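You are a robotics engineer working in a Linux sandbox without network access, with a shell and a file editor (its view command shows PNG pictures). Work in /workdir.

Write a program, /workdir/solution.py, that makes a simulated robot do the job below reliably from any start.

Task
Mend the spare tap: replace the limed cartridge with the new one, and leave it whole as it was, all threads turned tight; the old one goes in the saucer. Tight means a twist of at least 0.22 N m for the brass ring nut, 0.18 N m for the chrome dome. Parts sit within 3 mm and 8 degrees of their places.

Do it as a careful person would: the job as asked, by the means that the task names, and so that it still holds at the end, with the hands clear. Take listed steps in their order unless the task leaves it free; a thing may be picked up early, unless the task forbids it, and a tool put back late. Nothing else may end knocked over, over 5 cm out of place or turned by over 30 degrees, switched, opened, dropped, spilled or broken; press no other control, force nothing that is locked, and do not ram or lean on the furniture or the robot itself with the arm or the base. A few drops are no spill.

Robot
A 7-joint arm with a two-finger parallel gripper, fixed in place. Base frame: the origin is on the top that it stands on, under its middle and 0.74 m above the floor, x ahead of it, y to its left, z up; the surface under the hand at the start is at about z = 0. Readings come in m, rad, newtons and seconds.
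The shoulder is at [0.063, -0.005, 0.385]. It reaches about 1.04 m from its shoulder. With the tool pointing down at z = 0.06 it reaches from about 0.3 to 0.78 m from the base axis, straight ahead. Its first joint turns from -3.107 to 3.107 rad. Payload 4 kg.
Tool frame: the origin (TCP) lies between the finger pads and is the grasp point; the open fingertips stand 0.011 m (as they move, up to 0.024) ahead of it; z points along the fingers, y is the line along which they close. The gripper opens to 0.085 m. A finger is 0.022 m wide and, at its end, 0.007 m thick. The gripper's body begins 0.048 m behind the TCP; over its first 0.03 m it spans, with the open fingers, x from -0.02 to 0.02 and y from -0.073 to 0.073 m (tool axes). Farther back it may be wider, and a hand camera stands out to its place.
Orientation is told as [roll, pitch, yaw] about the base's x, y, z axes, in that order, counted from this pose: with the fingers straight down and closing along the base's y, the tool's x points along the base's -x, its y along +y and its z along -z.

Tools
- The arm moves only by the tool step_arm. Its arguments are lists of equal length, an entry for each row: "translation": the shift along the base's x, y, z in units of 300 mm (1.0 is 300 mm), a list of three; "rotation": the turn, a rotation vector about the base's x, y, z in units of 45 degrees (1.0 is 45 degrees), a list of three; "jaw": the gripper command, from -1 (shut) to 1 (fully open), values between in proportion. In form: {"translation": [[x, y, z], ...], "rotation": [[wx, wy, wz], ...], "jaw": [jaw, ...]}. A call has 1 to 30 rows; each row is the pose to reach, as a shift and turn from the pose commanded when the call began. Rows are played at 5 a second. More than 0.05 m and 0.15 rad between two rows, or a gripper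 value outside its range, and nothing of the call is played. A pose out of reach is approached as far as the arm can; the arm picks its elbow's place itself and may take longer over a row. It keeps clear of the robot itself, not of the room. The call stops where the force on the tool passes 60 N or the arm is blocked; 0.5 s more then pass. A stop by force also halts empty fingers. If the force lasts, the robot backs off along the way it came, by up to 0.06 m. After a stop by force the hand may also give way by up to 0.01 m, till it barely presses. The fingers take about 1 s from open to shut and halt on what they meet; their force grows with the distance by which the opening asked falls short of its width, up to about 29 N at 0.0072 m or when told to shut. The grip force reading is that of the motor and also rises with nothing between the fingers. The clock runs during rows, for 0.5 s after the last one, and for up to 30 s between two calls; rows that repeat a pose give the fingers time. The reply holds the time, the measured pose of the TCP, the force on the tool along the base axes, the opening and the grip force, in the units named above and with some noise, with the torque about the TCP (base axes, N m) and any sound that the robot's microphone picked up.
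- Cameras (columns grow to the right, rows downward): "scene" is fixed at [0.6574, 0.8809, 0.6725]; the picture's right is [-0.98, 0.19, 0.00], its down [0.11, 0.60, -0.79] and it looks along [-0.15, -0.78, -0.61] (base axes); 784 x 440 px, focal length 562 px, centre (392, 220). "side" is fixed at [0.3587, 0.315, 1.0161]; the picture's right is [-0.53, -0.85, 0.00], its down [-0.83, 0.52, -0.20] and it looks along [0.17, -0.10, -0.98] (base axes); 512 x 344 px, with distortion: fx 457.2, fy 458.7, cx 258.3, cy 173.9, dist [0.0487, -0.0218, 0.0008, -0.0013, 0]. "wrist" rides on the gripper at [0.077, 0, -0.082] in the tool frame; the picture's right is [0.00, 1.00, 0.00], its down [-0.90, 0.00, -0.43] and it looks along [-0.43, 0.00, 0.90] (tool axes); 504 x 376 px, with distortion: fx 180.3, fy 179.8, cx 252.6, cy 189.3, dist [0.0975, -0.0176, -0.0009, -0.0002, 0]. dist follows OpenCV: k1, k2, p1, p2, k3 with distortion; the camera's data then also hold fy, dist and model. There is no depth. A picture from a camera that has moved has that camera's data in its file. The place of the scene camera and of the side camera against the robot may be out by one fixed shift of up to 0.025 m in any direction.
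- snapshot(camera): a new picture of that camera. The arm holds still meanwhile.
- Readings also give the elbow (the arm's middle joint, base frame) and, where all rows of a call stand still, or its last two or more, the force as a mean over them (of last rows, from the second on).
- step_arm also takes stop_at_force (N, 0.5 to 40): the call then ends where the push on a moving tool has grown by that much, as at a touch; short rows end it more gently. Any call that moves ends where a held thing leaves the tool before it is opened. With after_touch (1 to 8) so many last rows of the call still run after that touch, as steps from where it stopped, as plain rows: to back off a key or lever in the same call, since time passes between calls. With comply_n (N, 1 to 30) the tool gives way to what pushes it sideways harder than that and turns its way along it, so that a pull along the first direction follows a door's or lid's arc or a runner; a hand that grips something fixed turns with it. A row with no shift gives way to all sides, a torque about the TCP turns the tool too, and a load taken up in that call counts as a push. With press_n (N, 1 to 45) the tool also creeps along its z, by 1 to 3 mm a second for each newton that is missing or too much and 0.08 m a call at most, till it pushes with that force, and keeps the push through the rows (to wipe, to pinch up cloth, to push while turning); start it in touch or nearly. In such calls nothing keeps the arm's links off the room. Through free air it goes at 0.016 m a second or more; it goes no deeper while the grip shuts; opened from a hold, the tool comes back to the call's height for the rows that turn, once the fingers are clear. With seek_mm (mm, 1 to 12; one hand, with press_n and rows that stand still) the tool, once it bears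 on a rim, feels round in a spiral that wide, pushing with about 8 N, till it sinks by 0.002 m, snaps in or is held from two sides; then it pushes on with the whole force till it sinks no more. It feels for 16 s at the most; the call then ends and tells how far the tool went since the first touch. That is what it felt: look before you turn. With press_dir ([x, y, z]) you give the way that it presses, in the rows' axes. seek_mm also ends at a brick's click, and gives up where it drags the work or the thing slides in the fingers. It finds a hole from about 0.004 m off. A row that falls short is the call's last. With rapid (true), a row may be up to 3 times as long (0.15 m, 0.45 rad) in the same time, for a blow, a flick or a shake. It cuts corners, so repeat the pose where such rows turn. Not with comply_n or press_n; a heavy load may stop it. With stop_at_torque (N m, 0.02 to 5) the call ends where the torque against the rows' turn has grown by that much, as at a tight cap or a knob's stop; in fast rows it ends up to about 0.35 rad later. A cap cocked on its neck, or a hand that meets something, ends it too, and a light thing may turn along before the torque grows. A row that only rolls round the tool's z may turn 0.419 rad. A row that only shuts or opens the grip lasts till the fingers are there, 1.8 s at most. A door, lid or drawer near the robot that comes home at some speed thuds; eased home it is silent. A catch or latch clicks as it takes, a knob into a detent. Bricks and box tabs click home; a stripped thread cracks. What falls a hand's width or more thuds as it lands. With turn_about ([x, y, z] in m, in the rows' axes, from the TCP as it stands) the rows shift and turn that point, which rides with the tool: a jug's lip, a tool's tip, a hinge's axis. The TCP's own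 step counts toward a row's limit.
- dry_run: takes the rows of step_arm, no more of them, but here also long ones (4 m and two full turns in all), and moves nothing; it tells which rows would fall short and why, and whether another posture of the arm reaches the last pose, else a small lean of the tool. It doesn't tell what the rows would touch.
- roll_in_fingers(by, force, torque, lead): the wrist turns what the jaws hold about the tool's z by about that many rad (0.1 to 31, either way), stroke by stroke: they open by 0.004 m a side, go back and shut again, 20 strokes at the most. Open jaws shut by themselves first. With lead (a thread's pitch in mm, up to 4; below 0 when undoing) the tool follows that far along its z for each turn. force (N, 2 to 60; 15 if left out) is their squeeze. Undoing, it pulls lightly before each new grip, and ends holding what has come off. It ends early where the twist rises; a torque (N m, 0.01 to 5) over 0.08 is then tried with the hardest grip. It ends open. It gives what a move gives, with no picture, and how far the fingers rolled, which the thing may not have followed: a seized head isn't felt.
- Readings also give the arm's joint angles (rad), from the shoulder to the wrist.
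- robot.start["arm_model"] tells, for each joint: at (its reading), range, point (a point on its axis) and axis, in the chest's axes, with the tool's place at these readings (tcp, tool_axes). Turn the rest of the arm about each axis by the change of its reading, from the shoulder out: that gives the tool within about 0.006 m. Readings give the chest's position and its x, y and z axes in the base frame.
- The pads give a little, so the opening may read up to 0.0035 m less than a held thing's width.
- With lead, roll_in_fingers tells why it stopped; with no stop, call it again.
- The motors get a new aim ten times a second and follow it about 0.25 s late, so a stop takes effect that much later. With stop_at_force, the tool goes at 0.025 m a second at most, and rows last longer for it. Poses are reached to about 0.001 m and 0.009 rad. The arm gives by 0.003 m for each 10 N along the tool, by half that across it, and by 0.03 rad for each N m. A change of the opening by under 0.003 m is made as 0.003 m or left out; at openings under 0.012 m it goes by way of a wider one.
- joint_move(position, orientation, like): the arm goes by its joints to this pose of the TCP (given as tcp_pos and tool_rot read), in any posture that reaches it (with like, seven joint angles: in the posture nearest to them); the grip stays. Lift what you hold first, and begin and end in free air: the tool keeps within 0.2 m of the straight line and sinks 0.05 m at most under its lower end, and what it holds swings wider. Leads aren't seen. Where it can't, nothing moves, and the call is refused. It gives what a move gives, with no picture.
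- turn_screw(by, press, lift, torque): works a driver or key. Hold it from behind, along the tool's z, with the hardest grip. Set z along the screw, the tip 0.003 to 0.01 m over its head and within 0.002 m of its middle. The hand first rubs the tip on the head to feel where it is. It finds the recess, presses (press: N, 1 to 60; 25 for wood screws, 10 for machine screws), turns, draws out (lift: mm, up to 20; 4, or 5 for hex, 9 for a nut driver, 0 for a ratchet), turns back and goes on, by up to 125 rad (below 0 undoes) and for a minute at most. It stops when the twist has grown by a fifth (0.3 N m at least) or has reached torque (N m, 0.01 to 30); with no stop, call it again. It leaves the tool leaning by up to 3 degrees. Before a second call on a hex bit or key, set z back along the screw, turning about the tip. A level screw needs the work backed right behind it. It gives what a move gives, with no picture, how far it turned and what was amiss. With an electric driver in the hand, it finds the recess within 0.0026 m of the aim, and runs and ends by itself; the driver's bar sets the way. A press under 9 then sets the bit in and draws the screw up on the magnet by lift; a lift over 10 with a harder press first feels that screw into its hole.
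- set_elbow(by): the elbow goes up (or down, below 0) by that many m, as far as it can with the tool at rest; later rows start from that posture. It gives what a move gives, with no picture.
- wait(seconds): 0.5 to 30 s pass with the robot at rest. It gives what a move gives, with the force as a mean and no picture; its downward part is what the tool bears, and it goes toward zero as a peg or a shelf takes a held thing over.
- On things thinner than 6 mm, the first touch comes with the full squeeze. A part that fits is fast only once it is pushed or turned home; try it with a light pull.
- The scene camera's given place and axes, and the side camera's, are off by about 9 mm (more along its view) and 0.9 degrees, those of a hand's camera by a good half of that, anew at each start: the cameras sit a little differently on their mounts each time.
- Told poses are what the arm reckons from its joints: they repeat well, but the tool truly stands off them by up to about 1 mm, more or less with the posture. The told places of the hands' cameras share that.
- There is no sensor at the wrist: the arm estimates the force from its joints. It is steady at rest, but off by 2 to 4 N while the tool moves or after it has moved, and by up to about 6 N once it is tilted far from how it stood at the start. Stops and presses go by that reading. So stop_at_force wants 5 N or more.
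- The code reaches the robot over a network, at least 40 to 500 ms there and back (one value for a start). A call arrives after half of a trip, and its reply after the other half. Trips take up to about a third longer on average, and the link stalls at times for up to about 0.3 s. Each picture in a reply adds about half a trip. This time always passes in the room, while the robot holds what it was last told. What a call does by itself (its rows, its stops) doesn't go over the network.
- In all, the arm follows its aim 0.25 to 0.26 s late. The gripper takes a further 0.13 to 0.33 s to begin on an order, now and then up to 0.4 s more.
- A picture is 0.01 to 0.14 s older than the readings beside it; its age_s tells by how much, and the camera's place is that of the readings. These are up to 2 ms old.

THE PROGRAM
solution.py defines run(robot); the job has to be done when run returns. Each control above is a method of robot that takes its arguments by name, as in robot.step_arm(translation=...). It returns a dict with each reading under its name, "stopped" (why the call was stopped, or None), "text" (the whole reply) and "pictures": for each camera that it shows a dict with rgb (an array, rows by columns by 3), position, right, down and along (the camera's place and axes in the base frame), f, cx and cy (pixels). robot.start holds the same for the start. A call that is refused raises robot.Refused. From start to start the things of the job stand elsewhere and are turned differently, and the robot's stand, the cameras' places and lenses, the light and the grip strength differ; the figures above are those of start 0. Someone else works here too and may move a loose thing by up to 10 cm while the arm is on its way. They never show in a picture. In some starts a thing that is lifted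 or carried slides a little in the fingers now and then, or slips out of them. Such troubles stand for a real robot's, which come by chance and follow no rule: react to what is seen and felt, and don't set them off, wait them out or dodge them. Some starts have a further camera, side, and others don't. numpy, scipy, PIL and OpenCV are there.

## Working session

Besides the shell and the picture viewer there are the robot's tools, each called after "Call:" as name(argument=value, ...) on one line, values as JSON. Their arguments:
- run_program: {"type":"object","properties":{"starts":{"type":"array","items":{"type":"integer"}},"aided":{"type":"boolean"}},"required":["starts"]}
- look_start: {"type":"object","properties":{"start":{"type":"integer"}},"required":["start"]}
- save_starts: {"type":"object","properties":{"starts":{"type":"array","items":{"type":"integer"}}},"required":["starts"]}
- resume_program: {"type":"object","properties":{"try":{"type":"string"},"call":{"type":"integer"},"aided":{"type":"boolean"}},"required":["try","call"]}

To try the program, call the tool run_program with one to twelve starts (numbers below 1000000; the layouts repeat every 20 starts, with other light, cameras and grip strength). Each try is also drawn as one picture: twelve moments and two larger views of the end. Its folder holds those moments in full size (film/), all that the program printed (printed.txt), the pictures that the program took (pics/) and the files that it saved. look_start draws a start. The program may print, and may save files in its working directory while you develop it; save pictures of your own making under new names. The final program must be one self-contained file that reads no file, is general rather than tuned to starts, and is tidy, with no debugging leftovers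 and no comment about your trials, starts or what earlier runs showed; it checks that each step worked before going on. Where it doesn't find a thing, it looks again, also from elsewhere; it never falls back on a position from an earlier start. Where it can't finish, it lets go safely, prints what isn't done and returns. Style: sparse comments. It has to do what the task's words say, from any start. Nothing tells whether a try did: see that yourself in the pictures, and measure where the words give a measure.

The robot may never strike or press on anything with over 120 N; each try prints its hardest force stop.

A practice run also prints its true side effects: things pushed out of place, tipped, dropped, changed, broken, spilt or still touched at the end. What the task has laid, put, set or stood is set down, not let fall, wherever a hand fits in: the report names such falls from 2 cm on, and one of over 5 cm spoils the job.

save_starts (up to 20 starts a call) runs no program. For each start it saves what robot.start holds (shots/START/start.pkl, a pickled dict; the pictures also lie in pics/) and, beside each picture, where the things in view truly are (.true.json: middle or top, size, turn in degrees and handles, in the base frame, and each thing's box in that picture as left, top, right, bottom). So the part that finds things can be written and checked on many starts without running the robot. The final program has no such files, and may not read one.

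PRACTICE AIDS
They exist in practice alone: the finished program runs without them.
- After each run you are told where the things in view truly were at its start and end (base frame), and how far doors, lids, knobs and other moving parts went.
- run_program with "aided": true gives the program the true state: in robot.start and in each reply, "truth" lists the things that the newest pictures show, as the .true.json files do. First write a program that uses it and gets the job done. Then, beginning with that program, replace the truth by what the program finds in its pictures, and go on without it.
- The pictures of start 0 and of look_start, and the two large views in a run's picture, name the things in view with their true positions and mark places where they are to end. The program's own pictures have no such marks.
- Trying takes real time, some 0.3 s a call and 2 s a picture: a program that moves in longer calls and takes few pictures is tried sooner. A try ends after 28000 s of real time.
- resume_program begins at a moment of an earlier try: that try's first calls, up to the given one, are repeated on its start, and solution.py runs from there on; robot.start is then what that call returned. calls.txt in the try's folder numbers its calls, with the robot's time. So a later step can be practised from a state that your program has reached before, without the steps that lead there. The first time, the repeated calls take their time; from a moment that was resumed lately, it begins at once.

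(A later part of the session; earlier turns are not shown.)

```bash
cd /workdir/dev/src; cat a_geo.py b_shape.py c_view.py
```

```text
"""Swap the cartridge of the spare tap: lever, dome and nut come off, and go back on tight."""
import itertools
from contextlib import suppress
from typing import NamedTuple

import cv2
import numpy as np
from scipy.optimize import least_squares
from scipy.spatial.transform import Rotation

PI = np.pi
SHOULDER = np.array([.063, 0., .385])
CAMERA_IN_TOOL = np.array([.077, 0., -.082])
CAMERA_AXES = Rotation.from_matrix([[0, -.903, -.43], [1, 0, 0], [0, -.43, .903]]).as_matrix()
HAND_ROW = 222
WRIST_TO_TCP, TCP_TO_TIPS, WRIST_RANGE, WIDE_OPEN = .31, .024, 3.2, .085
BODY_BALLS = np.array([[.077, 0, -.082, .035], [0, 0, -.07, .03], [0, 0, -.12, .045], [0, 0, -.2, .055], [0, 0, -.31, .08]])
TRAVEL, CLEAR, LOOKOUT = .235, .33, .43
READING_AXES = np.diag([-1., 1., -1.])
POINTING_DOWN = np.diag([1., -1., -1.])


def up(z):
    return np.array([0., 0., z])


def way(angle):
    return np.stack([np.cos(angle), np.sin(angle), 0. * angle], -1)


def flat(p, z=0.):
    return np.array([p[0], p[1], z])


def wrap(angle):
    return (angle + PI) % (2 * PI) - PI


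def norm(v):
    return np.linalg.norm(v, axis=-1)


def bearing(v):
    return np.arctan2(v[..., 1], v[..., 0])


def azimuth(p):
    return bearing(p - SHOULDER)


def turned(rotvec):
    return Rotation.from_rotvec(rotvec).as_matrix()


def yawed(angle):
    return turned(up(angle))


def attitude(heading, lean=0., bank=0.):
    """Tool axes with the camera towards heading; the fingers lean that way and bank to the left of it."""
    return Rotation.from_euler('ZXY', [heading, bank, -lean]).as_matrix() @ POINTING_DOWN


def best(found):
    return max(found, key=lambda one: one[0])


def lattice(*axes):
    return np.stack(np.meshgrid(*axes, indexing='ij'), -1).reshape(-1, len(axes))


def steps(half, step):
    n = int(round(half / step))
    return np.arange(-n, n + 1) * step


class Pose:
    """Place of a thing's foot and its axes; x points the way of the spout when it is built in."""

    def __init__(self, p, axes=0.):
        self.p = np.array(p, float)
        self.axes = yawed(axes) if np.ndim(axes) == 0 else axes

    def __call__(self, points):
        return np.asarray(points) @ self.axes.T + self.p

    def local(self, points):
        return (np.asarray(points) - self.p) @ self.axes

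    @property
    def yaw(self):
        return bearing(self.axes[:, 0])

    @property
    def tilt(self):
        return np.arccos(np.clip(self.axes[2, 2], -1, 1))


class Lathe:
    """A turned solid, from its section: (radius, height) in mm and whether that corner shows as a line."""

    def __init__(self, *corners):
        section = np.array(corners)[:, :2] / 1000
        ahead = np.roll(section, -1, 0) - section
        normals = np.stack([ahead[:, 1], -ahead[:, 0]], 1) / norm(ahead)[:, None]
        angles = np.arange(48) * PI / 24

        def spin(pair, offset=0.):
            return pair[0] * way(angles + offset) + up(pair[1])

        rows = []
        for i, corner in enumerate(section):
            if corner[0] > 0:
                rows.append((spin(corner), way(angles + PI / 2), spin(normals[i - 1]), spin(normals[i]), corners[i][2]))
            count = int(np.ceil(norm(ahead[i]) / .003)) if normals[i, 0] > .3 else 0
            for k in range(count):
                rows.append((spin(corner + ahead[i] * (k + .5) / count), spin(ahead[i] / norm(ahead[i])),
                             spin(normals[i], -PI / 48), spin(normals[i], PI / 48), 0))
        self.edges = [np.concatenate([np.broadcast_to(row[k], (48, 3)) for row in rows]) for k in range(5)]
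        mask = cv2.fillPoly(np.zeros((900, 400), np.uint8), [np.round(section * 4000).astype(np.int32)], 1)
        self.mask = cv2.erode(mask, np.ones((5, 5), np.uint8)) > 0

    def holds(self, points):
        row = np.clip(points[..., 2] * 4000, 0, 899).astype(int)
        column = np.clip(norm(points[..., :2]) * 4000, 0, 399).astype(int)
        return self.mask[row, column] & (points[..., 2] > .0005)


class Bar:
    """A box, from its middle and half sizes in mm; its x end is raised by the angle rise."""

    def __init__(self, middle, half, rise=0., pitch=.003):
        self.pose = Pose(np.array(middle) / 1000, turned([0., -rise, 0.]))
        self.half = np.array(half) / 1000
        rows = []
        for i, a, b in itertools.product(range(3), (-1, 1), (-1, 1)):
            along, first, second = (self.pose.axes[:, (i + k) % 3] for k in range(3))
            middle = self.pose.p + a * first * self.half[(i + 1) % 3] + b * second * self.half[(i + 2) % 3]
            count = max(1, int(2 * self.half[i] / pitch))
            for k in range(count):
                point = middle + along * self.half[i] * ((2 * k + 1) / count - 1)
                rows.append((point, along, a * first, b * second, np.ones(3)))
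        self.edges = list(np.array(rows).transpose(1, 0, 2))

    def holds(self, points):
        return (abs(self.pose.local(points)) < self.half - .0005).all(-1)


class Shape:
    def __init__(self, *solids):
        self.solids = solids
        self.points, self.tangents, self.left, self.right, sharp = (
            np.concatenate([solid.edges[k] for solid in solids]) for k in range(5))
        self.sharp = sharp[:, 0] > 0
        self.middle = up(self.points[:, 2].max() / 2)

    def lowest(self, pose):
        return pose(self.points)[:, 2].min()

    def resting(self, p, axes):
        """The pose with these axes in which the shape has its middle over p and rests at p's height."""
        return Pose(p - flat(axes @ self.middle, self.lowest(Pose(np.zeros(3), axes))), axes)

    def outline(self, eye):
        """Points and directions of the edges that show from the place eye (in the shape's frame)."""
        sight = eye - self.points
        sight /= norm(sight)[:, None]
        left, right = (sight * self.left).sum(1) > 0, (sight * self.right).sum(1) > 0
        shown = np.flatnonzero((left != right) | (self.sharp & left))
        path = self.points[shown, None] + sight[shown, None] * np.arange(0, .06, .001)[:, None]
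        shown = shown[~np.any([solid.holds(path).any(1) for solid in self.solids], 0)]
        return self.points[shown], self.tangents[shown]


class Part:
    """Heights count from the foot: waist is that of its widest round, grip that of the TCP when it is built in.

    seat is the height of the foot in the tap, width the opening at the grip, and rests are the ways it can lie.
    """

    def __init__(self, name, shape, rests, radius, height, waist, seat, grip, width, pitch=0.):
        self.name, self.shape, self.rests = name, shape, [np.eye(3)] + rests
        self.radius, self.height, self.waist = radius, height, waist
        self.seat, self.grip, self.width, self.pitch = seat, grip, width, pitch
        self.in_tap, self.has_handle = name != 'new cartridge', name == 'lever'
        self.pose, self.stands, self.lost, self.threaded = None, not self.in_tap, False, 0.


LEVER_SEAT, MARK_HEIGHT = .157, .025


def make_parts():
    lever = Shape(Lathe((0, 0, 0), (20.5, 0, 1), (20.5, 22, 1), (0, 25, 0)), Bar((54.5, 0, 23), (37.5, 7.5, 3), .13))
    dome = Shape(Lathe((24.5, 0, 1), (26.5, 0, 1), (26.5, 24, 0), (26, 30, 1), (14.8, 37.75, 1), (14.8, 37, 0),
                       (24.5, 27, 0)))
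    nut = Shape(Lathe((21, 0, 1), (23.25, 0, 1), (23, 19.5, 1), (13, 19.5, 1), (13, 17, 0), (21, 17, 0)))
    body = Lathe((0, 0, 0), (17, 0, 1), (17, 34.75, 1), (12.25, 34.75, 0), (12.25, 49.75, 1), (0, 49.75, 0))
    cartridge = Shape(body, Bar((0, 0, 57.75), (4.4, 4.4, 8)), Bar((-18.5, 0, 21), (2, 2.5, 9)))
    lying, upturned = turned([0, PI / 2, 0]), turned([0, PI, 0])
    lever_rests = [turned([0, PI + .07, 0])] + [turned([0, .14, 0]) @ turned([side, 0, 0]) for side in (PI / 2, -PI / 2)]
    return (Part('lever', lever, lever_rests, .021, .025, .012, LEVER_SEAT, .024, .042),
            Part('dome', dome, [lying, upturned], .0265, .038, .015, .118, .027, .053, .0015),
            Part('nut', nut, [lying, upturned], .024, .0195, .01, .124, .0235, .0475, .0015),
            Part('old cartridge', cartridge, [lying], .0175, .066, .02, .106, .074, .009),
            Part('new cartridge', cartridge, [lying], .0175, .066, .02, .106, .074, .009))


BOARD = Shape(Bar((0, 0, 46.5), (95, 65, 1), pitch=.005))
SAUCER = Shape(Lathe((0, 0, 0), (40, 0, 0), (61, 22, 1), (40, 5, 0), (0, 5, 0)))


class View:
    """One picture with its camera model; colours count only in the first rows, above the fingers."""

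    def __init__(self, picture, shift=np.zeros(3), mount=np.zeros(6), rows=HAND_ROW):
        self.rgb = picture['rgb'].astype(np.float32)
        self.log = np.log(self.rgb + 12)
        self.log[rows:] = np.nan
        self.told = Pose(np.array(picture['position']) - shift, Rotation.from_matrix(
            np.array([picture['right'], picture['down'], picture['along']], float).T).as_matrix())
        self.focal = np.array([picture['f'], picture.get('fy') or picture['f']])
        self.centre = np.array([picture['cx'], picture['cy']]) - .5
        self.dist = np.zeros(5) if picture.get('dist') is None else np.array(picture['dist'])
        self.tensor = None
        self.remount(mount)

    def remount(self, mount):
        self.camera = Pose(self.told(mount[:3]), self.told.axes @ turned(mount[3:6]))

    def tool(self):
        axes = self.told.axes @ CAMERA_AXES.T
        return Pose(self.told.p - axes @ CAMERA_IN_TOOL, axes)

    def pixel(self, points):
        q = self.camera.local(points)
        depth = np.maximum(q[..., 2], 1e-6)
        x, y = q[..., 0] / depth, q[..., 1] / depth
        k1, k2, p1, p2, k3 = self.dist
        r = np.minimum(x * x + y * y, 3.5)
        gain = 1 + r * (k1 + r * (k2 + r * k3))
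        bent = [x * gain + 2 * p1 * x * y + p2 * (r + 2 * x * x), y * gain + p1 * (r + 2 * y * y) + 2 * p2 * x * y]
        return np.clip(np.stack(bent, -1) * self.focal + self.centre, -9000, 9000)

    @staticmethod
    def sample(image, pixels, outside=0.):
        return cv2.remap(image, pixels.astype(np.float32), None, cv2.INTER_LINEAR, borderValue=(outside,) * 4)

    def plan(self, middle, half, step):
        """Log colours on a level square about middle (rows along x), NaN where nothing shows."""
        offsets = steps(half, step)
        points = middle + lattice(offsets, offsets, [0.]).reshape(len(offsets), -1, 3)
        return self.sample(self.log, self.pixel(points), np.nan), points

    def contrast(self, points, tangents):
        """How well the picture shows an edge at each point, running the way of its tangent."""
        if self.tensor is None:
            fine = cv2.GaussianBlur(cv2.resize(self.rgb, None, fx=2, fy=2, interpolation=cv2.INTER_CUBIC), (0, 0), 1.4)
            level = cv2.GaussianBlur(fine.mean(2), (0, 0), 12)[..., None] + 15
            gx, gy = (cv2.Sobel(fine, -1, *order, scale=.25) / level for order in ((1, 0), (0, 1)))
            self.tensor = np.stack([(gx * gx).mean(2), (gx * gy).mean(2), (gy * gy).mean(2)], -1)
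        pixels = self.pixel(points)
        run = self.pixel(points + .001 * tangents) - pixels
        x, y = np.moveaxis(run / (norm(run)[..., None] + 1e-9), -1, 0)
        xx, xy, yy = np.moveaxis(self.sample(self.tensor, 2 * pixels + .5), -1, 0)
        along = np.clip(x * x * xx + 2 * x * y * xy + y * y * yy, 0, None)
        across = np.clip(xx + yy - along, 0, None)
        return np.log1p(np.clip(np.sqrt(across) - np.sqrt(along), 0, None) / .04)
```

```bash
cd /workdir/dev/src; cat d_find.py e_fit.py
```

```text
BOARD_END, BOARD_SIDE, BOARD_TOP, BOARD_AHEAD = .095, .065, .0475, .02


def redness(log):
    return log[..., 0] - 2 * log[..., 1] + log[..., 2]


def blueness(log):
    return log[..., 2] - log[..., 0]


def warmth(log):
    return log[..., 0] - log[..., 2]


def mean_over(field, kernel, least=.6):
    """Mean of a field under a sliding mask; NaN where too little of it was seen."""
    seen = np.isfinite(field)
    kernel = kernel.astype(np.float32) / kernel.sum()
    total, share = (cv2.filter2D(image.astype(np.float32), -1, kernel, borderType=cv2.BORDER_CONSTANT)
                    for image in (np.where(seen, field, 0), seen))
    return np.where(share > least, total / np.maximum(share, 1e-3), np.nan)


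def mask_grid(half, step):
    return np.meshgrid(steps(half, step), steps(half, step), indexing='ij')


def peaks(score, points, spacing, count):
    score = np.nan_to_num(score, nan=-9.)
    found = []
    for _ in range(count):
        index = np.unravel_index(score.argmax(), score.shape)
        found.append((float(score[index]), points[index]))
        score = np.where(norm(points - points[index]) < spacing, -9., score)
    return found


def spot_score(field, inner, outer, step):
    """How far a disc stands out from the ring round it, counted on its two weakest sides."""
    x, y = mask_grid(1.5 * outer, step)
    radius, sector = np.hypot(x, y), np.floor(np.arctan2(y, x) * 3 / PI) % 6
    ring = [mean_over(field, (radius > outer) & (radius < 1.5 * outer) & (sector == k)) for k in range(6)]
    ring = np.sort(np.nan_to_num(ring, nan=9.), 0)
    return mean_over(field, radius <= inner) - ring[4]


def in_reach(points):
    return abs(norm((points - SHOULDER)[..., :2]) - .58) < .42


def find_saucer(view, middle, half):
    log, points = view.plan(flat(middle, .014), half, .005)
    score = spot_score(redness(log), .05, .068, .005)
    return peaks(np.where(in_reach(points), score, np.nan), points, .1, 1)[0]


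def find_blue(view, middle, half):
    log, points = view.plan(flat(middle, .025), half, .004)
    blue = blueness(log)
    score = spot_score(blue, .012, .04, .004)
    score = np.minimum(score, 2 * mean_over(blue, np.hypot(*mask_grid(.012, .004)) <= .012))
    return peaks(np.where(in_reach(points), score, np.nan), points, .05, 1)[0]


def oddness(log, step):
    """How far the colours in each spot of a plan stand out from those round about."""
    seen = np.isfinite(log).all(-1)
    log = np.nan_to_num(log - np.median(log[seen], 0))
    log -= cv2.medianBlur(np.clip(128 + 64 * log, 0, 255).astype(np.uint8), 31) / 64 - 2
    odd = np.minimum(abs(log).mean(-1) + abs(warmth(log)), .8)
    return mean_over(np.where(seen, odd, np.nan), np.hypot(*mask_grid(.02, step)) <= .02)


def find_board(view, middle, half, count):
    """Dark oblongs of the board's size on wood, as (score, middle)."""
    step = .005
    log, points = view.plan(flat(middle, BOARD_TOP), half, step)
    light, warm = log[..., 0] * .5 + log[..., 1] * .5, warmth(log)
    x, y = mask_grid(.14, step)
    scores = []
    for yaw in np.arange(24) * PI / 24:
        u, v = x * np.cos(yaw) + y * np.sin(yaw), y * np.cos(yaw) - x * np.sin(yaw)
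        sides = []
        for beyond, span in ((u - BOARD_END, abs(v) < BOARD_SIDE), (-u - BOARD_END, abs(v) < BOARD_SIDE),
                             (v - BOARD_SIDE, abs(u) < BOARD_END), (-v - BOARD_SIDE, abs(u) < BOARD_END)):
            outside, inside = span & (abs(beyond - .011) < .009), span & (abs(beyond + .011) < .009)
            sides.append(np.minimum(mean_over(light, outside) - mean_over(light, inside), .5)
                         + np.minimum(mean_over(warm, outside) - mean_over(warm, inside), .4))
        scores.append(np.min(sides, 0) / 2 + np.mean(sides, 0) / 2)
    scores = np.where(in_reach(points), np.nan_to_num(scores, nan=-9.).max(0), np.nan)
    return [(score, flat(centre)) for score, centre in peaks(scores, points, .08, count)]


def board_sides(view, board):
    """For each side of the board, how much lighter and warmer it is just outside than just inside."""
    sides = []
    for k, (out, half) in enumerate([(BOARD_END, BOARD_SIDE), (BOARD_SIDE, BOARD_END)] * 2):
        normal, along = way(board.yaw + k * PI / 2), way(board.yaw + (k + 1) * PI / 2)
        points = board.p + up(BOARD_TOP) + out * normal + np.outer(np.linspace(-half, half, 30), along)
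        outside, inside = view.sample(view.log, view.pixel([points + .004 * normal, points - .004 * normal]), np.nan)
        step = np.nan_to_num(outside - inside)
        sides.append(np.mean(step[:, :2].mean(1).clip(-.3, .3) + warmth(step).clip(-.2, .2)))
    return np.array(sides)


def shift(direction):
    return np.r_[direction, 0., 0., 0.]


def spin(axis):
    return np.r_[0., 0., 0., axis]


LEVEL = [shift([1, 0, 0]), shift([0, 1, 0])]
TURNING = [spin([0, 0, 1])]


def match(views, shape, pose, twists, pivot):
    """Edge scores of a shape at a pose moved by each of the twists about the pivot."""
    turns = Rotation.from_rotvec(twists[:, 3:]).as_matrix().transpose(0, 2, 1)
    total = 0.
    for view in views:
        points, tangents = shape.outline(pose.local(view.camera.p))
        points, tangents = pose(points), tangents @ pose.axes.T
        moved = (points - pivot) @ turns + (pivot + twists[:, None, :3])
        total = total + view.contrast(moved, tangents @ turns).mean(1)
    return total / len(views)


def fit(views, shape, pose, freedoms, ranges, pivot=np.zeros(3)):
    """Search a grid of (half, step) along each freedom, then close in. Gives the score and the pose."""
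    freedoms = np.array(freedoms, float)
    offsets = lattice(*[steps(*one) for one in ranges])
    near = lattice(*[[0., -1., 1.]] * len(ranges)) * [step for _, step in ranges]
    for scale in (0, .7, .5, .5, .25, .12, .06):
        twists = (near * scale if scale else offsets) @ freedoms
        centre = pose(pivot)
        scores = np.concatenate([match(views, shape, pose, twists[k:k + 4000], centre)
                                 for k in range(0, len(twists), 4000)])
        best = twists[scores.argmax()]
        pose = Pose(centre + turned(best[3:]) @ (pose.p - centre) + best[:3], turned(best[3:]) @ pose.axes)
    return float(scores.max()), pose


def fit_resting(views, part, p):
    """The best of all the ways in which a part can rest near p, as (score, pose)."""
    shape, found = part.shape, []
    for rest in part.rests:
        turns = part.has_handle or abs(rest[2, 2]) < .5
        twists = lattice(steps(.045, .003), steps(.045, .003), [0.], [0.], [0.], steps(.087 * turns, .087))
        rough = []
        for yaw in np.arange(24 if turns else 1) * PI / 12:
            pose = shape.resting(p, yawed(yaw) @ rest)
            scores = match(views, shape, pose, twists, pose(shape.middle))
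            twist = twists[scores.argmax()]
            rough.append((scores.max(), shape.resting(p + twist[:3], yawed(yaw + twist[5]) @ rest)))
        for _, pose in sorted(rough, key=lambda one: -one[0])[:3]:
            found.append(fit(views, shape, pose, LEVEL + TURNING, [(.003, .0015)] * 2 + [(.09, .03)], shape.middle))
    return best(found)


def evidence(views, shape, pose):
    """High only where every view shows the shape, and shows it all along its outline."""
    shown = []
    for view in views:
        points, tangents = shape.outline(pose.local(view.camera.p))
        shown.append(view.contrast(pose([points]), tangents @ pose.axes.T))
    return min(map(np.mean, shown)) + np.mean([np.percentile(one, 25) for one in shown])


def is_blue(view, pose):
    log = view.sample(view.log, view.pixel(pose([[up(.025), up(.035), up(.042)]])))
    return np.nan_to_num(blueness(log)).mean() > .3


def find_mark(view, middle, half=.02):
    """The lever's red and blue mark near middle, as (score, its middle, the yaw of the lever)."""
    step = .0004
    log, points = view.plan(middle, half + .012, step)
    warm = warmth(log)
    warm = np.nan_to_num(warm, nan=0.)
    smooth = cv2.GaussianBlur(warm, (0, 0), .0012 / step)

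    def seen_at(offset):
        return cv2.warpAffine(smooth, np.array([[1, 0, -offset[1] / step], [0, 1, -offset[0] / step]]),
                              smooth.shape, borderMode=cv2.BORDER_REPLICATE)

    ring = np.array([seen_at(.011 * way(angle)) for angle in np.arange(8) * PI / 4])
    high, low = ring.max(0), ring.min(0)
    score = np.max([np.minimum(seen_at(.003 * way(angle)) - high, low - seen_at(-.003 * way(angle)))
                    for angle in np.arange(24) * PI / 12], 0)
    score, centre = peaks(np.where(norm(points - middle) < half, score, np.nan), points, 1., 1)[0]
    distance = norm(points - centre)
    warm = warm - np.median(warm[abs(distance - .0105) < .0015])
    spots = []
    for sign in (1, -1):
        weight = sign * warm * (distance < .009)
        weight = np.clip(weight - .4 * weight.max(), 0, None) + 1e-12
        spots.append((weight[..., None] * points).sum((0, 1)) / weight.sum())
    return score, (spots[0] + spots[1]) / 2, bearing(spots[0] - spots[1]) + PI / 2


def find_key(view, pose):
    """The pose of a standing cartridge turned so that its key lies where the white rib shows."""
    angles = np.arange(120) * PI / 60

    def whiteness(*offsets):
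        points = pose.p + up(.03) + .0195 * way(angles[:, None] + offsets)
        log = view.sample(view.log, view.pixel(points))
        return np.nan_to_num(2 * log[..., 2] - log[..., 0]).mean(1)

    score = whiteness(-.06, 0., .06) - np.maximum(whiteness(-.36, -.3), whiteness(.3, .36))
    return Pose(pose.p, angles[score.argmax()] + PI)


def calibrate(views, marks):
    """How the hand camera sits on its mount, from one mark seen in several views.

    Gives the mount, the place under the mark and each view's error in pixels.
    """
    pixels = [view.pixel(mark) for view, mark in zip(views, marks)]
    guess = np.median(marks, 0)

    def errors(x):
        for view in views:
            view.remount(x[:6])
        seen = [view.pixel([x[6], x[7], guess[2]]) - pixel for view, pixel in zip(views, pixels)]
        return np.r_[np.ravel(seen) / .3, x[:3] / .012, x[3:6] / .015]

    x = least_squares(errors, np.r_[np.zeros(6), guess[:2]], x_scale=.001, loss='soft_l1').x
    return x[:6], flat(x[6:]), .3 * norm(errors(x)[:-6].reshape(-1, 2))
```

```bash
cd /workdir/dev/src; cat f_arm.py g_bench.py
```

```text
class Trouble(Exception):
    """A step did not work."""


class Grip(NamedTuple):
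    """A pose of the hand, with the opening of its fingers."""
    p: np.ndarray
    heading: float
    lean: float = 0.
    opening: float = WIDE_OPEN
    bank: float = 0.

    @property
    def tool(self):
        return Pose(self.p, attitude(self.heading, self.lean, self.bank))

    def moved(self, p, turn):
        return self._replace(p=Pose(p, turn)(self.p), heading=self.heading + turn)

    def spare_reach(self):
        """How far inside its range the wrist stays as the hand comes down to this pose."""
        wrist = self.tool(up(-WRIST_TO_TCP)) - SHOULDER
        spans = norm([wrist, wrist + up(max(TRAVEL - self.p[2], 0.))])
        return min(spans.min() - .26, .71 - spans.max(), norm(flat(wrist)) - .19, norm(flat(self.p - SHOULDER)) - .19)

    def balls(self):
        """The hand as balls: their middles and radii."""
        y = self.opening / 2
        finger = np.array([[.006, y + .004, .018, .005], [-.006, y + .004, .018, .005], [0, y + .008, -.005, .012],
                           [0, .035 + y / 2, -.05, .02]])
        balls = np.vstack([finger, finger * [1, -1, 1, 1], BODY_BALLS])
        return self.tool(balls[:, :3]), balls[:, 3]


def lookout(p, z=LOOKOUT):
    """The place nearest to p from which the hand can look down with any heading."""
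    return flat(SHOULDER, z) + np.clip(norm(flat(p - SHOULDER)), .33, .56) * way(azimuth(p))


def tip_depth(lean):
    """How far the fingertips reach under the TCP."""
    return TCP_TO_TIPS * np.cos(lean) + .011 * abs(np.sin(lean))


class Arm:
    """Moves the tool by place, heading, lean and bank, and keeps the last readings."""

    def __init__(self, robot):
        self.robot = robot
        self.opening, self.lean, self.bank = WIDE_OPEN, 0., 0.
        self.mount, self.camera_shifts, self.heard = np.zeros(6), [], ''
        self.read(robot.start)

    def read(self, reply):
        self.reply = reply
        axes = Rotation.from_euler('xyz', reply['tool_rot']).as_matrix() @ READING_AXES
        self.tool = self.aim = Pose(reply['tcp_pos'], axes)
        self.gap = reply['finger_gap']
        self.heard += str(reply.get('heard', ''))

    @property
    def height(self):
        return self.tool.p[2]

    @property
    def heading(self):
        return bearing(self.aim.axes[:, 1]) + PI / 2

    @property
    def wrist(self):
        """The heading counted from the arm's own direction, with the turns that the last joint has made."""
        joint = self.reply['joint angles'][6]
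        return joint + wrap(self.heading - azimuth(self.aim.p) - joint)

    @property
    def elbow_aside(self):
        return (self.reply['elbow'] - SHOULDER) @ way(azimuth(self.tool(up(-WRIST_TO_TCP))) + PI / 2)

    def move_elbow(self, by):
        with suppress(self.robot.Refused):
            self.read(self.robot.set_elbow(by=by))

    def straighten(self):
        """Take the elbow-up posture, in which the wrist turns equally far both ways."""
        p, heading = self.aim.p, azimuth(self.aim.p)
        orientation = Rotation.from_matrix(attitude(heading) @ READING_AXES).as_euler('xyz')
        with suppress(self.robot.Refused):
            self.read(self.robot.joint_move(position=p.tolist(), orientation=orientation.tolist(),
                                            like=[float(heading), .4, 0., 1.4, 0., 1.3, 0.]))
            self.lean = self.bank = 0.

    def withdraw(self):
        """Go up and back to the usual posture, from wherever the hand was stopped."""
        with suppress(Trouble):
            self.rise(TRAVEL, slowly=.003)
        with suppress(Trouble):
            self.go(lookout(self.aim.p, max(self.height, CLEAR)), lean=0., bank=0.)
        self.straighten()

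    def offsets(self, rows):
        shifts = np.array([row.p - self.aim.p for row in rows])
        return shifts, Rotation.from_matrix([row.axes @ self.aim.axes.T for row in rows]).as_rotvec()

    def play(self, rows, **stops):
        """Gives False where the call was cut short. An elbow that nears the robot's mast is swung aside."""
        for _ in range(4):
            shifts, turns = self.offsets(rows)
            self.read(self.robot.step_arm(translation=(shifts / .3).tolist(), rotation=(turns / (PI / 4)).tolist(),
                                          jaw=[float(2 * self.opening / WIDE_OPEN - 1)] * len(rows), **stops))
            if "near the robot's body" not in self.reply['text']:
                break
            self.move_elbow(-.025)
            shifts, turns = self.offsets(rows)
            rows = rows[np.argmin(norm(shifts) + .3 * norm(turns)):]
        for sign in ('left the tool', 'out of reach', 'passed its limit', 'blocked'):
            if sign in self.reply['text']:
                _, self.bank, pitch = Rotation.from_matrix(self.aim.axes @ POINTING_DOWN).as_euler('ZXY')
                self.lean = -pitch
                raise Trouble(f'the move was stopped ({sign})')
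        if self.reply['stopped']:
            return False
        self.aim = rows[-1]
        return True

    def go(self, p=None, heading=None, lean=None, bank=None, turn=0., step=.04, swing=.13, rest=1, **stops):
        start, angles = self.aim.p, np.array([self.heading, self.lean, self.bank])
        p = start if p is None else p
        self.lean = self.lean if lean is None else lean
        self.bank = self.bank if bank is None else bank
        if heading is not None:
            turn = wrap(heading - angles[0])
            wrist = self.wrist + turn - wrap(azimuth(p) - azimuth(start))
            turn -= 2 * PI * np.sign(wrist) * (abs(wrist) > WRIST_RANGE)
        change = np.array([turn, self.lean - angles[1], self.bank - angles[2]])
        count = int(max(norm(p - start) / step, norm(change) / swing)) + 1
        rows = [Pose(start + share * (p - start), attitude(*(angles + share * change)))
                for share in np.r_[np.arange(1, count + 1) / count, np.ones(rest)]]
        for some in np.array_split(rows, int(max(len(rows) / 28, abs(turn) / 2.5)) + 1):
            if not self.play(list(some), **stops):
                return False
            if count > 5 and not stops and abs(self.elbow_aside) > .18:
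                self.move_elbow(.06)
        return True

    def roll(self, turn):
        self.go()
        self.go(turn=turn, swing=.2)

    def centre_over(self, p, tip=np.zeros(3)):
        """Take out the last millimetre, till the point tip of the tool stands over p."""
        for _ in range(2):
            error = flat(p - self.tool(tip))
            if norm(error) < .0006:
                break
            self.go(self.aim.p + error)

    def rise(self, z, slowly=0.):
        if slowly:
            self.go(self.aim.p + up(slowly), step=.0015, rest=0)
        if z > self.aim.p[2] + .001:
            self.go(flat(self.aim.p, z))

    def lower(self, z, force=6.):
        """Go down to z or to a touch, and tell the height; a touch counts once it is felt twice."""
        goal = flat(self.aim.p, z)
        for _ in range(4):
            before = self.height
            if self.go(goal, stop_at_force=force) or before - self.height < .001:
                break
        return self.height

    def travel(self, p, heading, lean=0.):
        """Go over everything that stands on the table, then down to p."""
        near = norm(flat(p - self.aim.p)) < .09 and abs(wrap(heading - self.heading)) + abs(lean - self.lean) < .3
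        swing = abs(wrap(heading - azimuth(p) - self.wrist))
        z = max(self.aim.p[2] if near else TRAVEL, p[2])
        self.rise(z)
        # Wide turns are made upright, and wide leans in the arm's own plane.
        if not near and max(abs(lean), abs(self.lean)) > (.2 if swing > .8 else .6):
            if self.lean > .6:
                self.go(heading=azimuth(self.aim.p))
            self.go(lookout(self.aim.p, CLEAR), lean=0.)
            self.go(lookout(p, CLEAR), azimuth(p))
            self.straighten()
            if lean > .6:
                self.go(flat(p, z), azimuth(p), lean)
            else:
                self.go(heading=heading)
        self.go(flat(p, z), heading, lean)
        if p[2] < z - .0001 and self.lower(p[2], 8.) > p[2] + .005:
            raise Trouble('the hand met something on its way down')

    def set_fingers(self, opening):
        self.opening = min(opening, WIDE_OPEN)
        self.play([self.aim] * 3)

    def roll_in_fingers(self, **how):
        self.read(self.robot.roll_in_fingers(**how))
        self.opening = min(self.gap, WIDE_OPEN)
        return self.reply['fingers rolled']

    def look(self, rows=HAND_ROW):
        picture = self.robot.snapshot(camera='wrist')['pictures']['wrist']
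        self.camera_shifts.append(View(picture).tool().p - self.tool.p)
        return View(picture, np.median(self.camera_shifts, 0), self.mount, rows)


TAP_POSTS = np.array([[0, .03, .19], [.05, .015, .135], [.075, .015, .135], [.1, .015, .135], [.125, .015, .135],
                      [.15, .018, .135]])
HANDLE = np.array([[.04, 0., .021], [.062, 0., .024], [.084, 0., .027]])
TALLEST = .28


def past_corner(a, b):
    """Signed distance from a square corner, given those from its two sides."""
    return np.hypot(a.clip(0), b.clip(0)) + np.maximum(a, b).clip(None, 0)


class Bench:
    """What stands where: the tap, the saucer, the parts, and the bare wood round them."""
    CELL = .005
    HALF = .65

    def __init__(self, views, tap, saucer, parts):
        self.tap, self.saucer, self.parts = tap, saucer, parts
        self.middle, self.shunned = tap.p, []
        plans = [view.plan(self.middle, self.HALF, self.CELL) for view in views]
        points = plans[0][1]
        warm = np.nan_to_num([mean_over(warmth(log), np.ones((3, 3))) for log, _ in plans], nan=-1.).max(0)
        wood = warm > .6 * np.median(warm[abs(norm(points - tap.p) - .2) < .06].clip(.2))
        wood |= self.beside_board(points) < .03
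        for centre, radius, _ in self.posts():
            wood |= norm(points - centre) < radius + .025
        wood = cv2.morphologyEx(wood.astype(np.uint8), cv2.MORPH_CLOSE, np.ones((3, 3), np.uint8))
        self.bare = cv2.distanceTransform(wood, cv2.DIST_L2, 5) * self.CELL

    def part_posts(self, without=None):
        """The parts that stand or lie about, as upright cylinders: (middle, radius, height)."""
        posts = []
        for part in self.parts:
            if part.pose and part is not without:
                top = part.pose(part.shape.points)[:, 2].max()
                posts += [(flat(part.pose(up(z))), part.radius, top) for z in (.01, part.height - .01)]
                posts += [(flat(part.pose(point)), .012, top) for point in HANDLE if part.has_handle]
        return posts

    def tap_posts(self):
        return [(self.tap([x, 0, 0]), radius, height) for x, radius, height in TAP_POSTS]

    def posts(self, without=None):
        saucer = [(self.saucer.p, .05, .005)] + [(p, .012, .022) for p in self.saucer(.053 * way(np.arange(16) * PI / 8))]
        return self.tap_posts() + self.part_posts(without) + saucer

    def beside_board(self, points):
        beyond = abs(self.tap.local(points)[..., :2] - [BOARD_AHEAD, 0.]) - [BOARD_END, BOARD_SIDE]
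        return past_corner(beyond[..., 0], beyond[..., 1])

    def bare_at(self, points):
        cells = np.round((points - self.middle + self.HALF)[..., :2] / self.CELL).astype(int)
        cells = cells.clip(0, len(self.bare) - 1)
        return self.bare[cells[..., 0], cells[..., 1]]

    def room(self, points, without=None):
        """How far each point is from the nearest thing; whatever isn't wood counts as a tall wall."""
        things = [(self.bare_at(points), TALLEST), (self.beside_board(points), BOARD_TOP)]
        things += [(norm((points - centre)[..., :2]) - radius, height) for centre, radius, height in self.posts(without)]
        return np.min([past_corner(beside, points[..., 2] - height) for beside, height in things], 0)

    def admits(self, shape, pose):
        """Whether a thing can lie so: on the wood or the board, and not inside the board or the tap."""
        points, middle = pose(shape.points), pose(shape.middle)
        inside = -self.beside_board(points).min() if middle[2] < BOARD_TOP else self.beside_board(middle)
        return inside < .005 and self.bare_at(middle) > 0 and norm((points - self.tap.p)[:, :2]).min() > .022

    def leeways(self, grip, without=None):
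        """The room round each ball of the hand, and for the arm; far below zero out of reach."""
        (middles, radii), spare = grip.balls(), grip.spare_reach()
        return np.r_[self.room(middles, without) - radii, .4 * spare - (spare < 0)]

    def ease(self, grip, without=None):
        """Higher for a grip that leaves the hand more room and turns the wrist less."""
        wrist = abs(wrap(grip.heading - azimuth(grip.p)))
        room = self.leeways(grip, without).clip(None, .03)
        return (room.mean() + room.min() + 3 * min(room.min(), 0) - .002 * wrist
                - .05 * (wrist + abs(grip.lean) + abs(grip.bank) > 2.8))

    def parking(self, part, grips, handle):
        """A free place near the tap and a turn that suit the grips and the way of the handle, given about the origin."""
        level = grips[0].lean > 1
        points = self.tap.p + lattice(steps(.4, .01), steps(.4, .01), [0.])
        score = self.room(points, part).clip(None, .095) - .05 * norm(points - self.tap.p)
        score -= .1 * (abs(azimuth(points)) - PI / 2).clip(0) + .03 * sum(norm(points - p) < .06 for p in self.shunned)
        score[abs(norm((points - SHOULDER)[..., :2]) - .49 - .21 * level) > .15 - .04 * level] = np.nan
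        options = []
        for merit, p in peaks(score, points, .025, 30):
            for turn in azimuth(p) + steps(.4 if level else 2.4, .4):
                merit_here = merit + sum(self.ease(grip.moved(p, turn), part) for grip in grips)
                if part.has_handle:
                    merit_here += min(self.room(Pose(p, turn + handle)(HANDLE * [1, 0, 0]), part).min(), .07)
                options.append((merit_here, p, turn))
        _, p, turn = best(options)
        if self.room(p, part) < .04:
            raise Trouble(f'there is no room for the {part.name}')
        return p, turn
```

```bash
cd /workdir/dev/src; cat h_eyes.py
```

```text
def reaching_lean(p):
    """The least lean of the hand with which it reaches out to p on the table."""
    leans = [lean for lean in (0., .3, .55, .8) if Grip(flat(p, .07), azimuth(p), lean).spare_reach() > 0]
    return (leans + [1.])[0]


class Eyes:
    """Finds the things with the hand camera and keeps the bench up to date."""

    def __init__(self, arm, parts):
        self.arm, self.parts = arm, parts
        self.bench = self.board = self.board_look = self.tap_on_board = self.overview = None

    def look_round(self, p, z=LOOKOUT):
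        p = lookout(p, z)
        self.arm.rise(TRAVEL)
        self.arm.go(lookout(self.arm.aim.p, z), lean=0.)
        self.arm.go(p, azimuth(p))
        for turn in (0., 2.1, -2.1):
            if turn <= 0:
                self.arm.straighten()
            self.arm.go(p, azimuth(p) + turn)
            yield self.arm.look()

    def sweep(self):
        """Pictures from ever more places round the tap."""
        for offset in way(np.arange(6) * PI / 3) * .22:
            if self.bench.bare_at(lookout(self.bench.tap.p + offset)) > .03:
                yield from self.look_round(self.bench.tap.p + offset, CLEAR)

    def look_down_on(self, p, heading, z):
        self.arm.travel(flat(p, z) - .07 * way(heading), heading)
        return self.arm.look()

    def look_out_at(self, p, lean):
        heading = azimuth(p)
        self.arm.travel(flat(p, TRAVEL + .015) - min(.034 + .27 * lean, .22) * way(heading), heading, lean)
        return self.arm.look()

    def try_look(self, grip):
        with suppress(Trouble):
            self.arm.travel(grip.p, grip.heading, grip.lean)
            return self.arm.look()
        self.arm.withdraw()
        return None

    def look_from(self, p, direction):
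        """A slanting picture of p from that side, as close as there is room for; None if there is none."""
        headings = sorted(direction + np.radians([50, 70, 90, -50, -70, -90]), key=lambda one: abs(wrap(one - azimuth(p))))
        ways = [(distance, heading, 0.) for distance in (.18, .23, .29) for heading in headings]
        ways += [(.27, direction + PI, .7)] + [(distance, heading, 0.) for distance in (.36, .45) for heading in headings]
        for distance, heading, lean in ways:
            eye = p + distance * (.5 * way(direction) + up(.866))
            grip = Grip(eye - attitude(heading, lean) @ CAMERA_IN_TOOL, heading, lean, self.arm.opening)
            if self.bench.leeways(grip).min() > .01 and self.bench.room(np.linspace(p, eye, 12)[3:]).min() > 0:
                return self.try_look(grip)
        return None

    def likely_places(self):
        """Where to look for the tap: between saucer and cartridge as the fixed cameras show them, then elsewhere."""
        views = [View(picture, rows=len(picture['rgb']))
                 for name, picture in self.arm.robot.start['pictures'].items() if name != 'wrist']
        saucer = best(find_saucer(view, SHOULDER, 1.) for view in views)
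        cartridge = best(find_blue(view, SHOULDER, 1.) for view in views)
        places = [p for (score, p), least in ((saucer, .3), (cartridge, .62)) if score > least]
        return [np.mean(places, 0)] * (len(places) == 2) + places + [self.arm.aim.p]

    @staticmethod
    def boards_in(views, middle, half):
        found = sorted((one for view in views for one in find_board(view, middle, half, 3)), key=lambda one: -one[0])
        boards = []
        for _, p in found:
            if Grip(flat(p, TRAVEL), azimuth(p)).spare_reach() > 0 and all(norm(p - other) > .06 for other in boards):
                boards.append(p)
        return boards[:3]

    def survey(self):
        for place in self.likely_places():
            views = list(self.look_round(place))
            for p in self.boards_in(views, self.arm.aim.p, .45):
                if tap := self.calibrate_on(p):
                    self.chart(views, tap)
                    return
                self.arm.rise(LOOKOUT)
        raise Trouble('the tap was not found')

    def calibrate_on(self, p):
        """Watch the lever's mark from all round: that gives the camera's true mount and the pose of the tap."""
        mark, outward = flat(p, LEVER_SEAT + MARK_HEIGHT), azimuth(p)
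        views, marks, yaws = [], [], []
        for turn, back, z in ((0, .04, .31), (0, .07, .235), (0, 0, .22), (2.1, 0, .22), (2.1, .07, .235),
                              (-2.1, .04, .29), (-2.1, .07, .235), (-2.1, 0, .22)):
            self.arm.travel(flat(mark, z) - back * way(outward + turn), outward + turn)
            view = self.arm.look(rows=HAND_ROW + 40)
            score, middle, yaw = find_mark(view, mark, .03 if marks else .06)
            if score > .08:
                views.append(view)
                marks.append(middle)
                yaws.append(yaw)
                mark = np.mean(marks, 0)
            elif not marks:
                return None
        mount, axis, errors = calibrate(views, marks)
        if (errors < .7).sum() < 6:
            return None
        self.arm.mount = mount
        return Pose(axis, bearing(way(np.array(yaws)).sum(0)))

    def chart(self, views, tap):
        self.board, self.board_look = self.fit_board(Pose(tap([BOARD_AHEAD, 0., 0.]), tap.yaw))
        self.tap_on_board = self.board.local(tap.p)
        if norm(self.tap_on_board + [BOARD_AHEAD, 0., 0.]) > .006:
            raise Trouble('the board is not where the tap stands')
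        self.overview = list(self.look_round(tap.p))
        for view in views:
            view.remount(self.arm.mount)
        views = views + self.overview
        saucer = best(find_saucer(view, tap.p, .55) for view in views)[1]
        cartridge = best(find_blue(view, tap.p, .45) for view in views)[1]
        self.parts[-1].pose = Pose(flat(cartridge))
        self.bench = Bench(views, Pose(tap.p, self.board.yaw), Pose(flat(saucer)), self.parts)

    def fit_board(self, guess, half=.01):
        """The board is always seen from the same side, so that a small move of it shows truly."""
        view = self.look_down_on(guess.p, azimuth(guess.p), TRAVEL + .005)
        _, board = fit([view], BOARD, guess, LEVEL + TURNING, [(half, .002), (half, .002), (8 * half, .02)])
        return board, board_sides(view, board)

    def board_guesses(self):
        yield self.board, .01
        for p in self.boards_in(list(self.look_round(self.board.p)), self.board.p, .3):
            yield Pose(p, self.board.yaw), .034

    def find_tap(self):
        for guess, half in self.board_guesses():
            board, sides = self.fit_board(guess, half)
            if norm(board.p - guess.p) > .004:
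                board, sides = self.fit_board(board)
            if (sides > .5 * self.board_look - .04).all():
                self.board = board
                self.bench.tap = Pose(board(self.tap_on_board), board.yaw)
                return self.bench.tap
        raise Trouble('the tap was not found again')

    def saucer_guesses(self):
        yield self.bench.saucer.p
        for view in itertools.chain(self.look_round(self.bench.saucer.p), self.sweep()):
            score, p = find_saucer(view, self.bench.tap.p, .6)
            if score > .3:
                yield flat(p)

    def find_saucer(self, lean=None):
        for guess in self.saucer_guesses():
            for _ in range(2):
                view = self.look_out_at(guess, reaching_lean(guess) if lean is None else lean)
                score, p = find_saucer(view, guess, .25)
                if score < .3:
                    break
                if norm(flat(p) - guess) < .025:
                    self.bench.saucer = fit([view], SAUCER, Pose(flat(p)), LEVEL, [(.012, .002)] * 2)[1]
                    return view
                guess = flat(p)
        raise Trouble('the saucer was not found')

    def saucer_is_filled(self):
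        log, points = self.find_saucer().plan(self.bench.saucer.p + up(.02), .055, .002)
        red = redness(log)[norm((points - self.bench.saucer.p)[..., :2]) < .052]
        return np.mean(red < .4 * np.nanpercentile(red, 75)) > .08

    @staticmethod
    def shows_mark(view, lever, turn=.3):
        mark = lever(up(MARK_HEIGHT))
        score, middle, yaw = find_mark(view, mark)
        return score > .08 and norm(middle - mark) < .003 and abs(wrap(yaw - lever.yaw)) < turn

    def inspect(self, part):
        """Whether a part stands upright near its last place with room to take it; if so, just where."""
        guess = part.pose
        for _ in range(3):
            z = part.height + .045

            def poses(heading):
                return [(Grip(flat(guess.p, part.grip), heading, 0., part.width + .025), part),
                        (Grip(flat(guess.p, z) - .07 * way(heading), heading, 0., self.arm.opening), None)]

            headings = guess.yaw + steps(.4, .2) if part.has_handle else azimuth(guess.p) + steps(2.6, .2)
            heading = max(headings, key=lambda one: sum(self.bench.ease(*pose) for pose in poses(one)))
            view = min(self.bench.leeways(*pose).min() for pose in poses(heading)) > 0 and self.try_look(poses(heading)[1][0])
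            if not view:
                return False
            ranges = [(.018, .0015)] * 2 + [(.15 * part.has_handle, .03)]
            score, pose = fit([view], part.shape, guess, LEVEL + TURNING, ranges)
            if 'cartridge' in part.name:
                ranges = [(.001, .0005)] * 2 + [(.12, .03)]
                score, pose = fit([view], part.shape, find_key(view, pose), LEVEL + TURNING, ranges)
            if score < .45 or part.has_handle and not self.shows_mark(view, pose):
                return False
            if norm(pose.p - guess.p) < .008:
                part.pose = pose
                return True
            guess = pose
        return False

    def odd_spots(self, part):
        """Places that may hold a stray part: first what has changed since the start, then whatever isn't wood."""
        middle, step = self.bench.middle, .004
        points = self.overview[0].plan(middle, .65, step)[1]

        def spots(odd, least):
            for centre, radius, _ in self.bench.part_posts(part) + self.bench.tap_posts():
                odd = np.where(norm(points - centre) < radius + .02, .5 * odd, odd)
            odd = odd * in_reach(points) * (self.bench.bare_at(points) > 0)
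            return [p for score, p in peaks(odd, points, .045, 5) if score > least]

        changes = [view.plan(middle, .65, step)[0] - old.plan(middle, .65, step)[0]
                   for view, old in zip(self.look_round(middle), self.overview)]
        odd = np.sort([np.nan_to_num(oddness(change, step), nan=-1.) for change in changes], 0)
        yield from spots(np.where(odd[1] < 0, .8 * odd[2], odd[1]), .2)
        if part.lost:
            odd = np.ma.masked_invalid([oddness(view.plan(middle, .65, step)[0], step) for view in self.sweep()])
            yield from spots(np.ma.median(odd, 0).filled(0.) * (odd.count(0) > 1) * (self.bench.room(points, part) > 0), .15)

    def examine(self, p):
        """Look at a place from three sides; gives the loose part that is there, with its pose noted, or None."""
        views = (self.look_from(p + up(.015), azimuth(p) + turn) for turn in np.radians([180, 60, -60, 120, -120, 0, 150, -150]))
        views = list(itertools.islice(filter(None, views), 3))
        if len(views) < 2:
            return None
        floors = [p] + [p + up(BOARD_TOP)] * int(self.bench.beside_board(p) < .03)
        floors += [p + up(.005)] * int(norm(p - self.bench.saucer.p) < .05)
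        found = [(*fit_resting(views, part, floor), part) for part in self.parts if not part.in_tap for floor in floors]
        _, pose, part = best([(0., None, None)] + [
            (score, pose, part) for score, pose, part in found
            if self.bench.admits(part.shape, pose) and is_blue(views[0], pose) == (part.name == 'new cartridge')])
        if not part or evidence(views, part.shape, pose) < (.5 if part.name == 'old cartridge' else .8):
            return None
        part.pose = pose
        return part

    def search(self, part):
        """Find a part however it lies; its pose is None where that fails."""
        last = [flat(part.pose(part.shape.middle))] if part.pose else []
        seen = []
        for p in itertools.chain(last, self.odd_spots(part)):
            if len(seen) < 12 and all(norm(p - other) > .025 for other in seen):
                seen.append(p)
                if self.examine(p) is part:
                    part.lost = False
                    return
        part.pose, part.lost = None, True

    def lever_sits_right(self):
        tap = self.find_tap()
        view = self.look_down_on(tap.p, azimuth(tap.p), TRAVEL)
        return self.shows_mark(view, Pose(tap(up(LEVER_SEAT)), tap.yaw), .14)
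```

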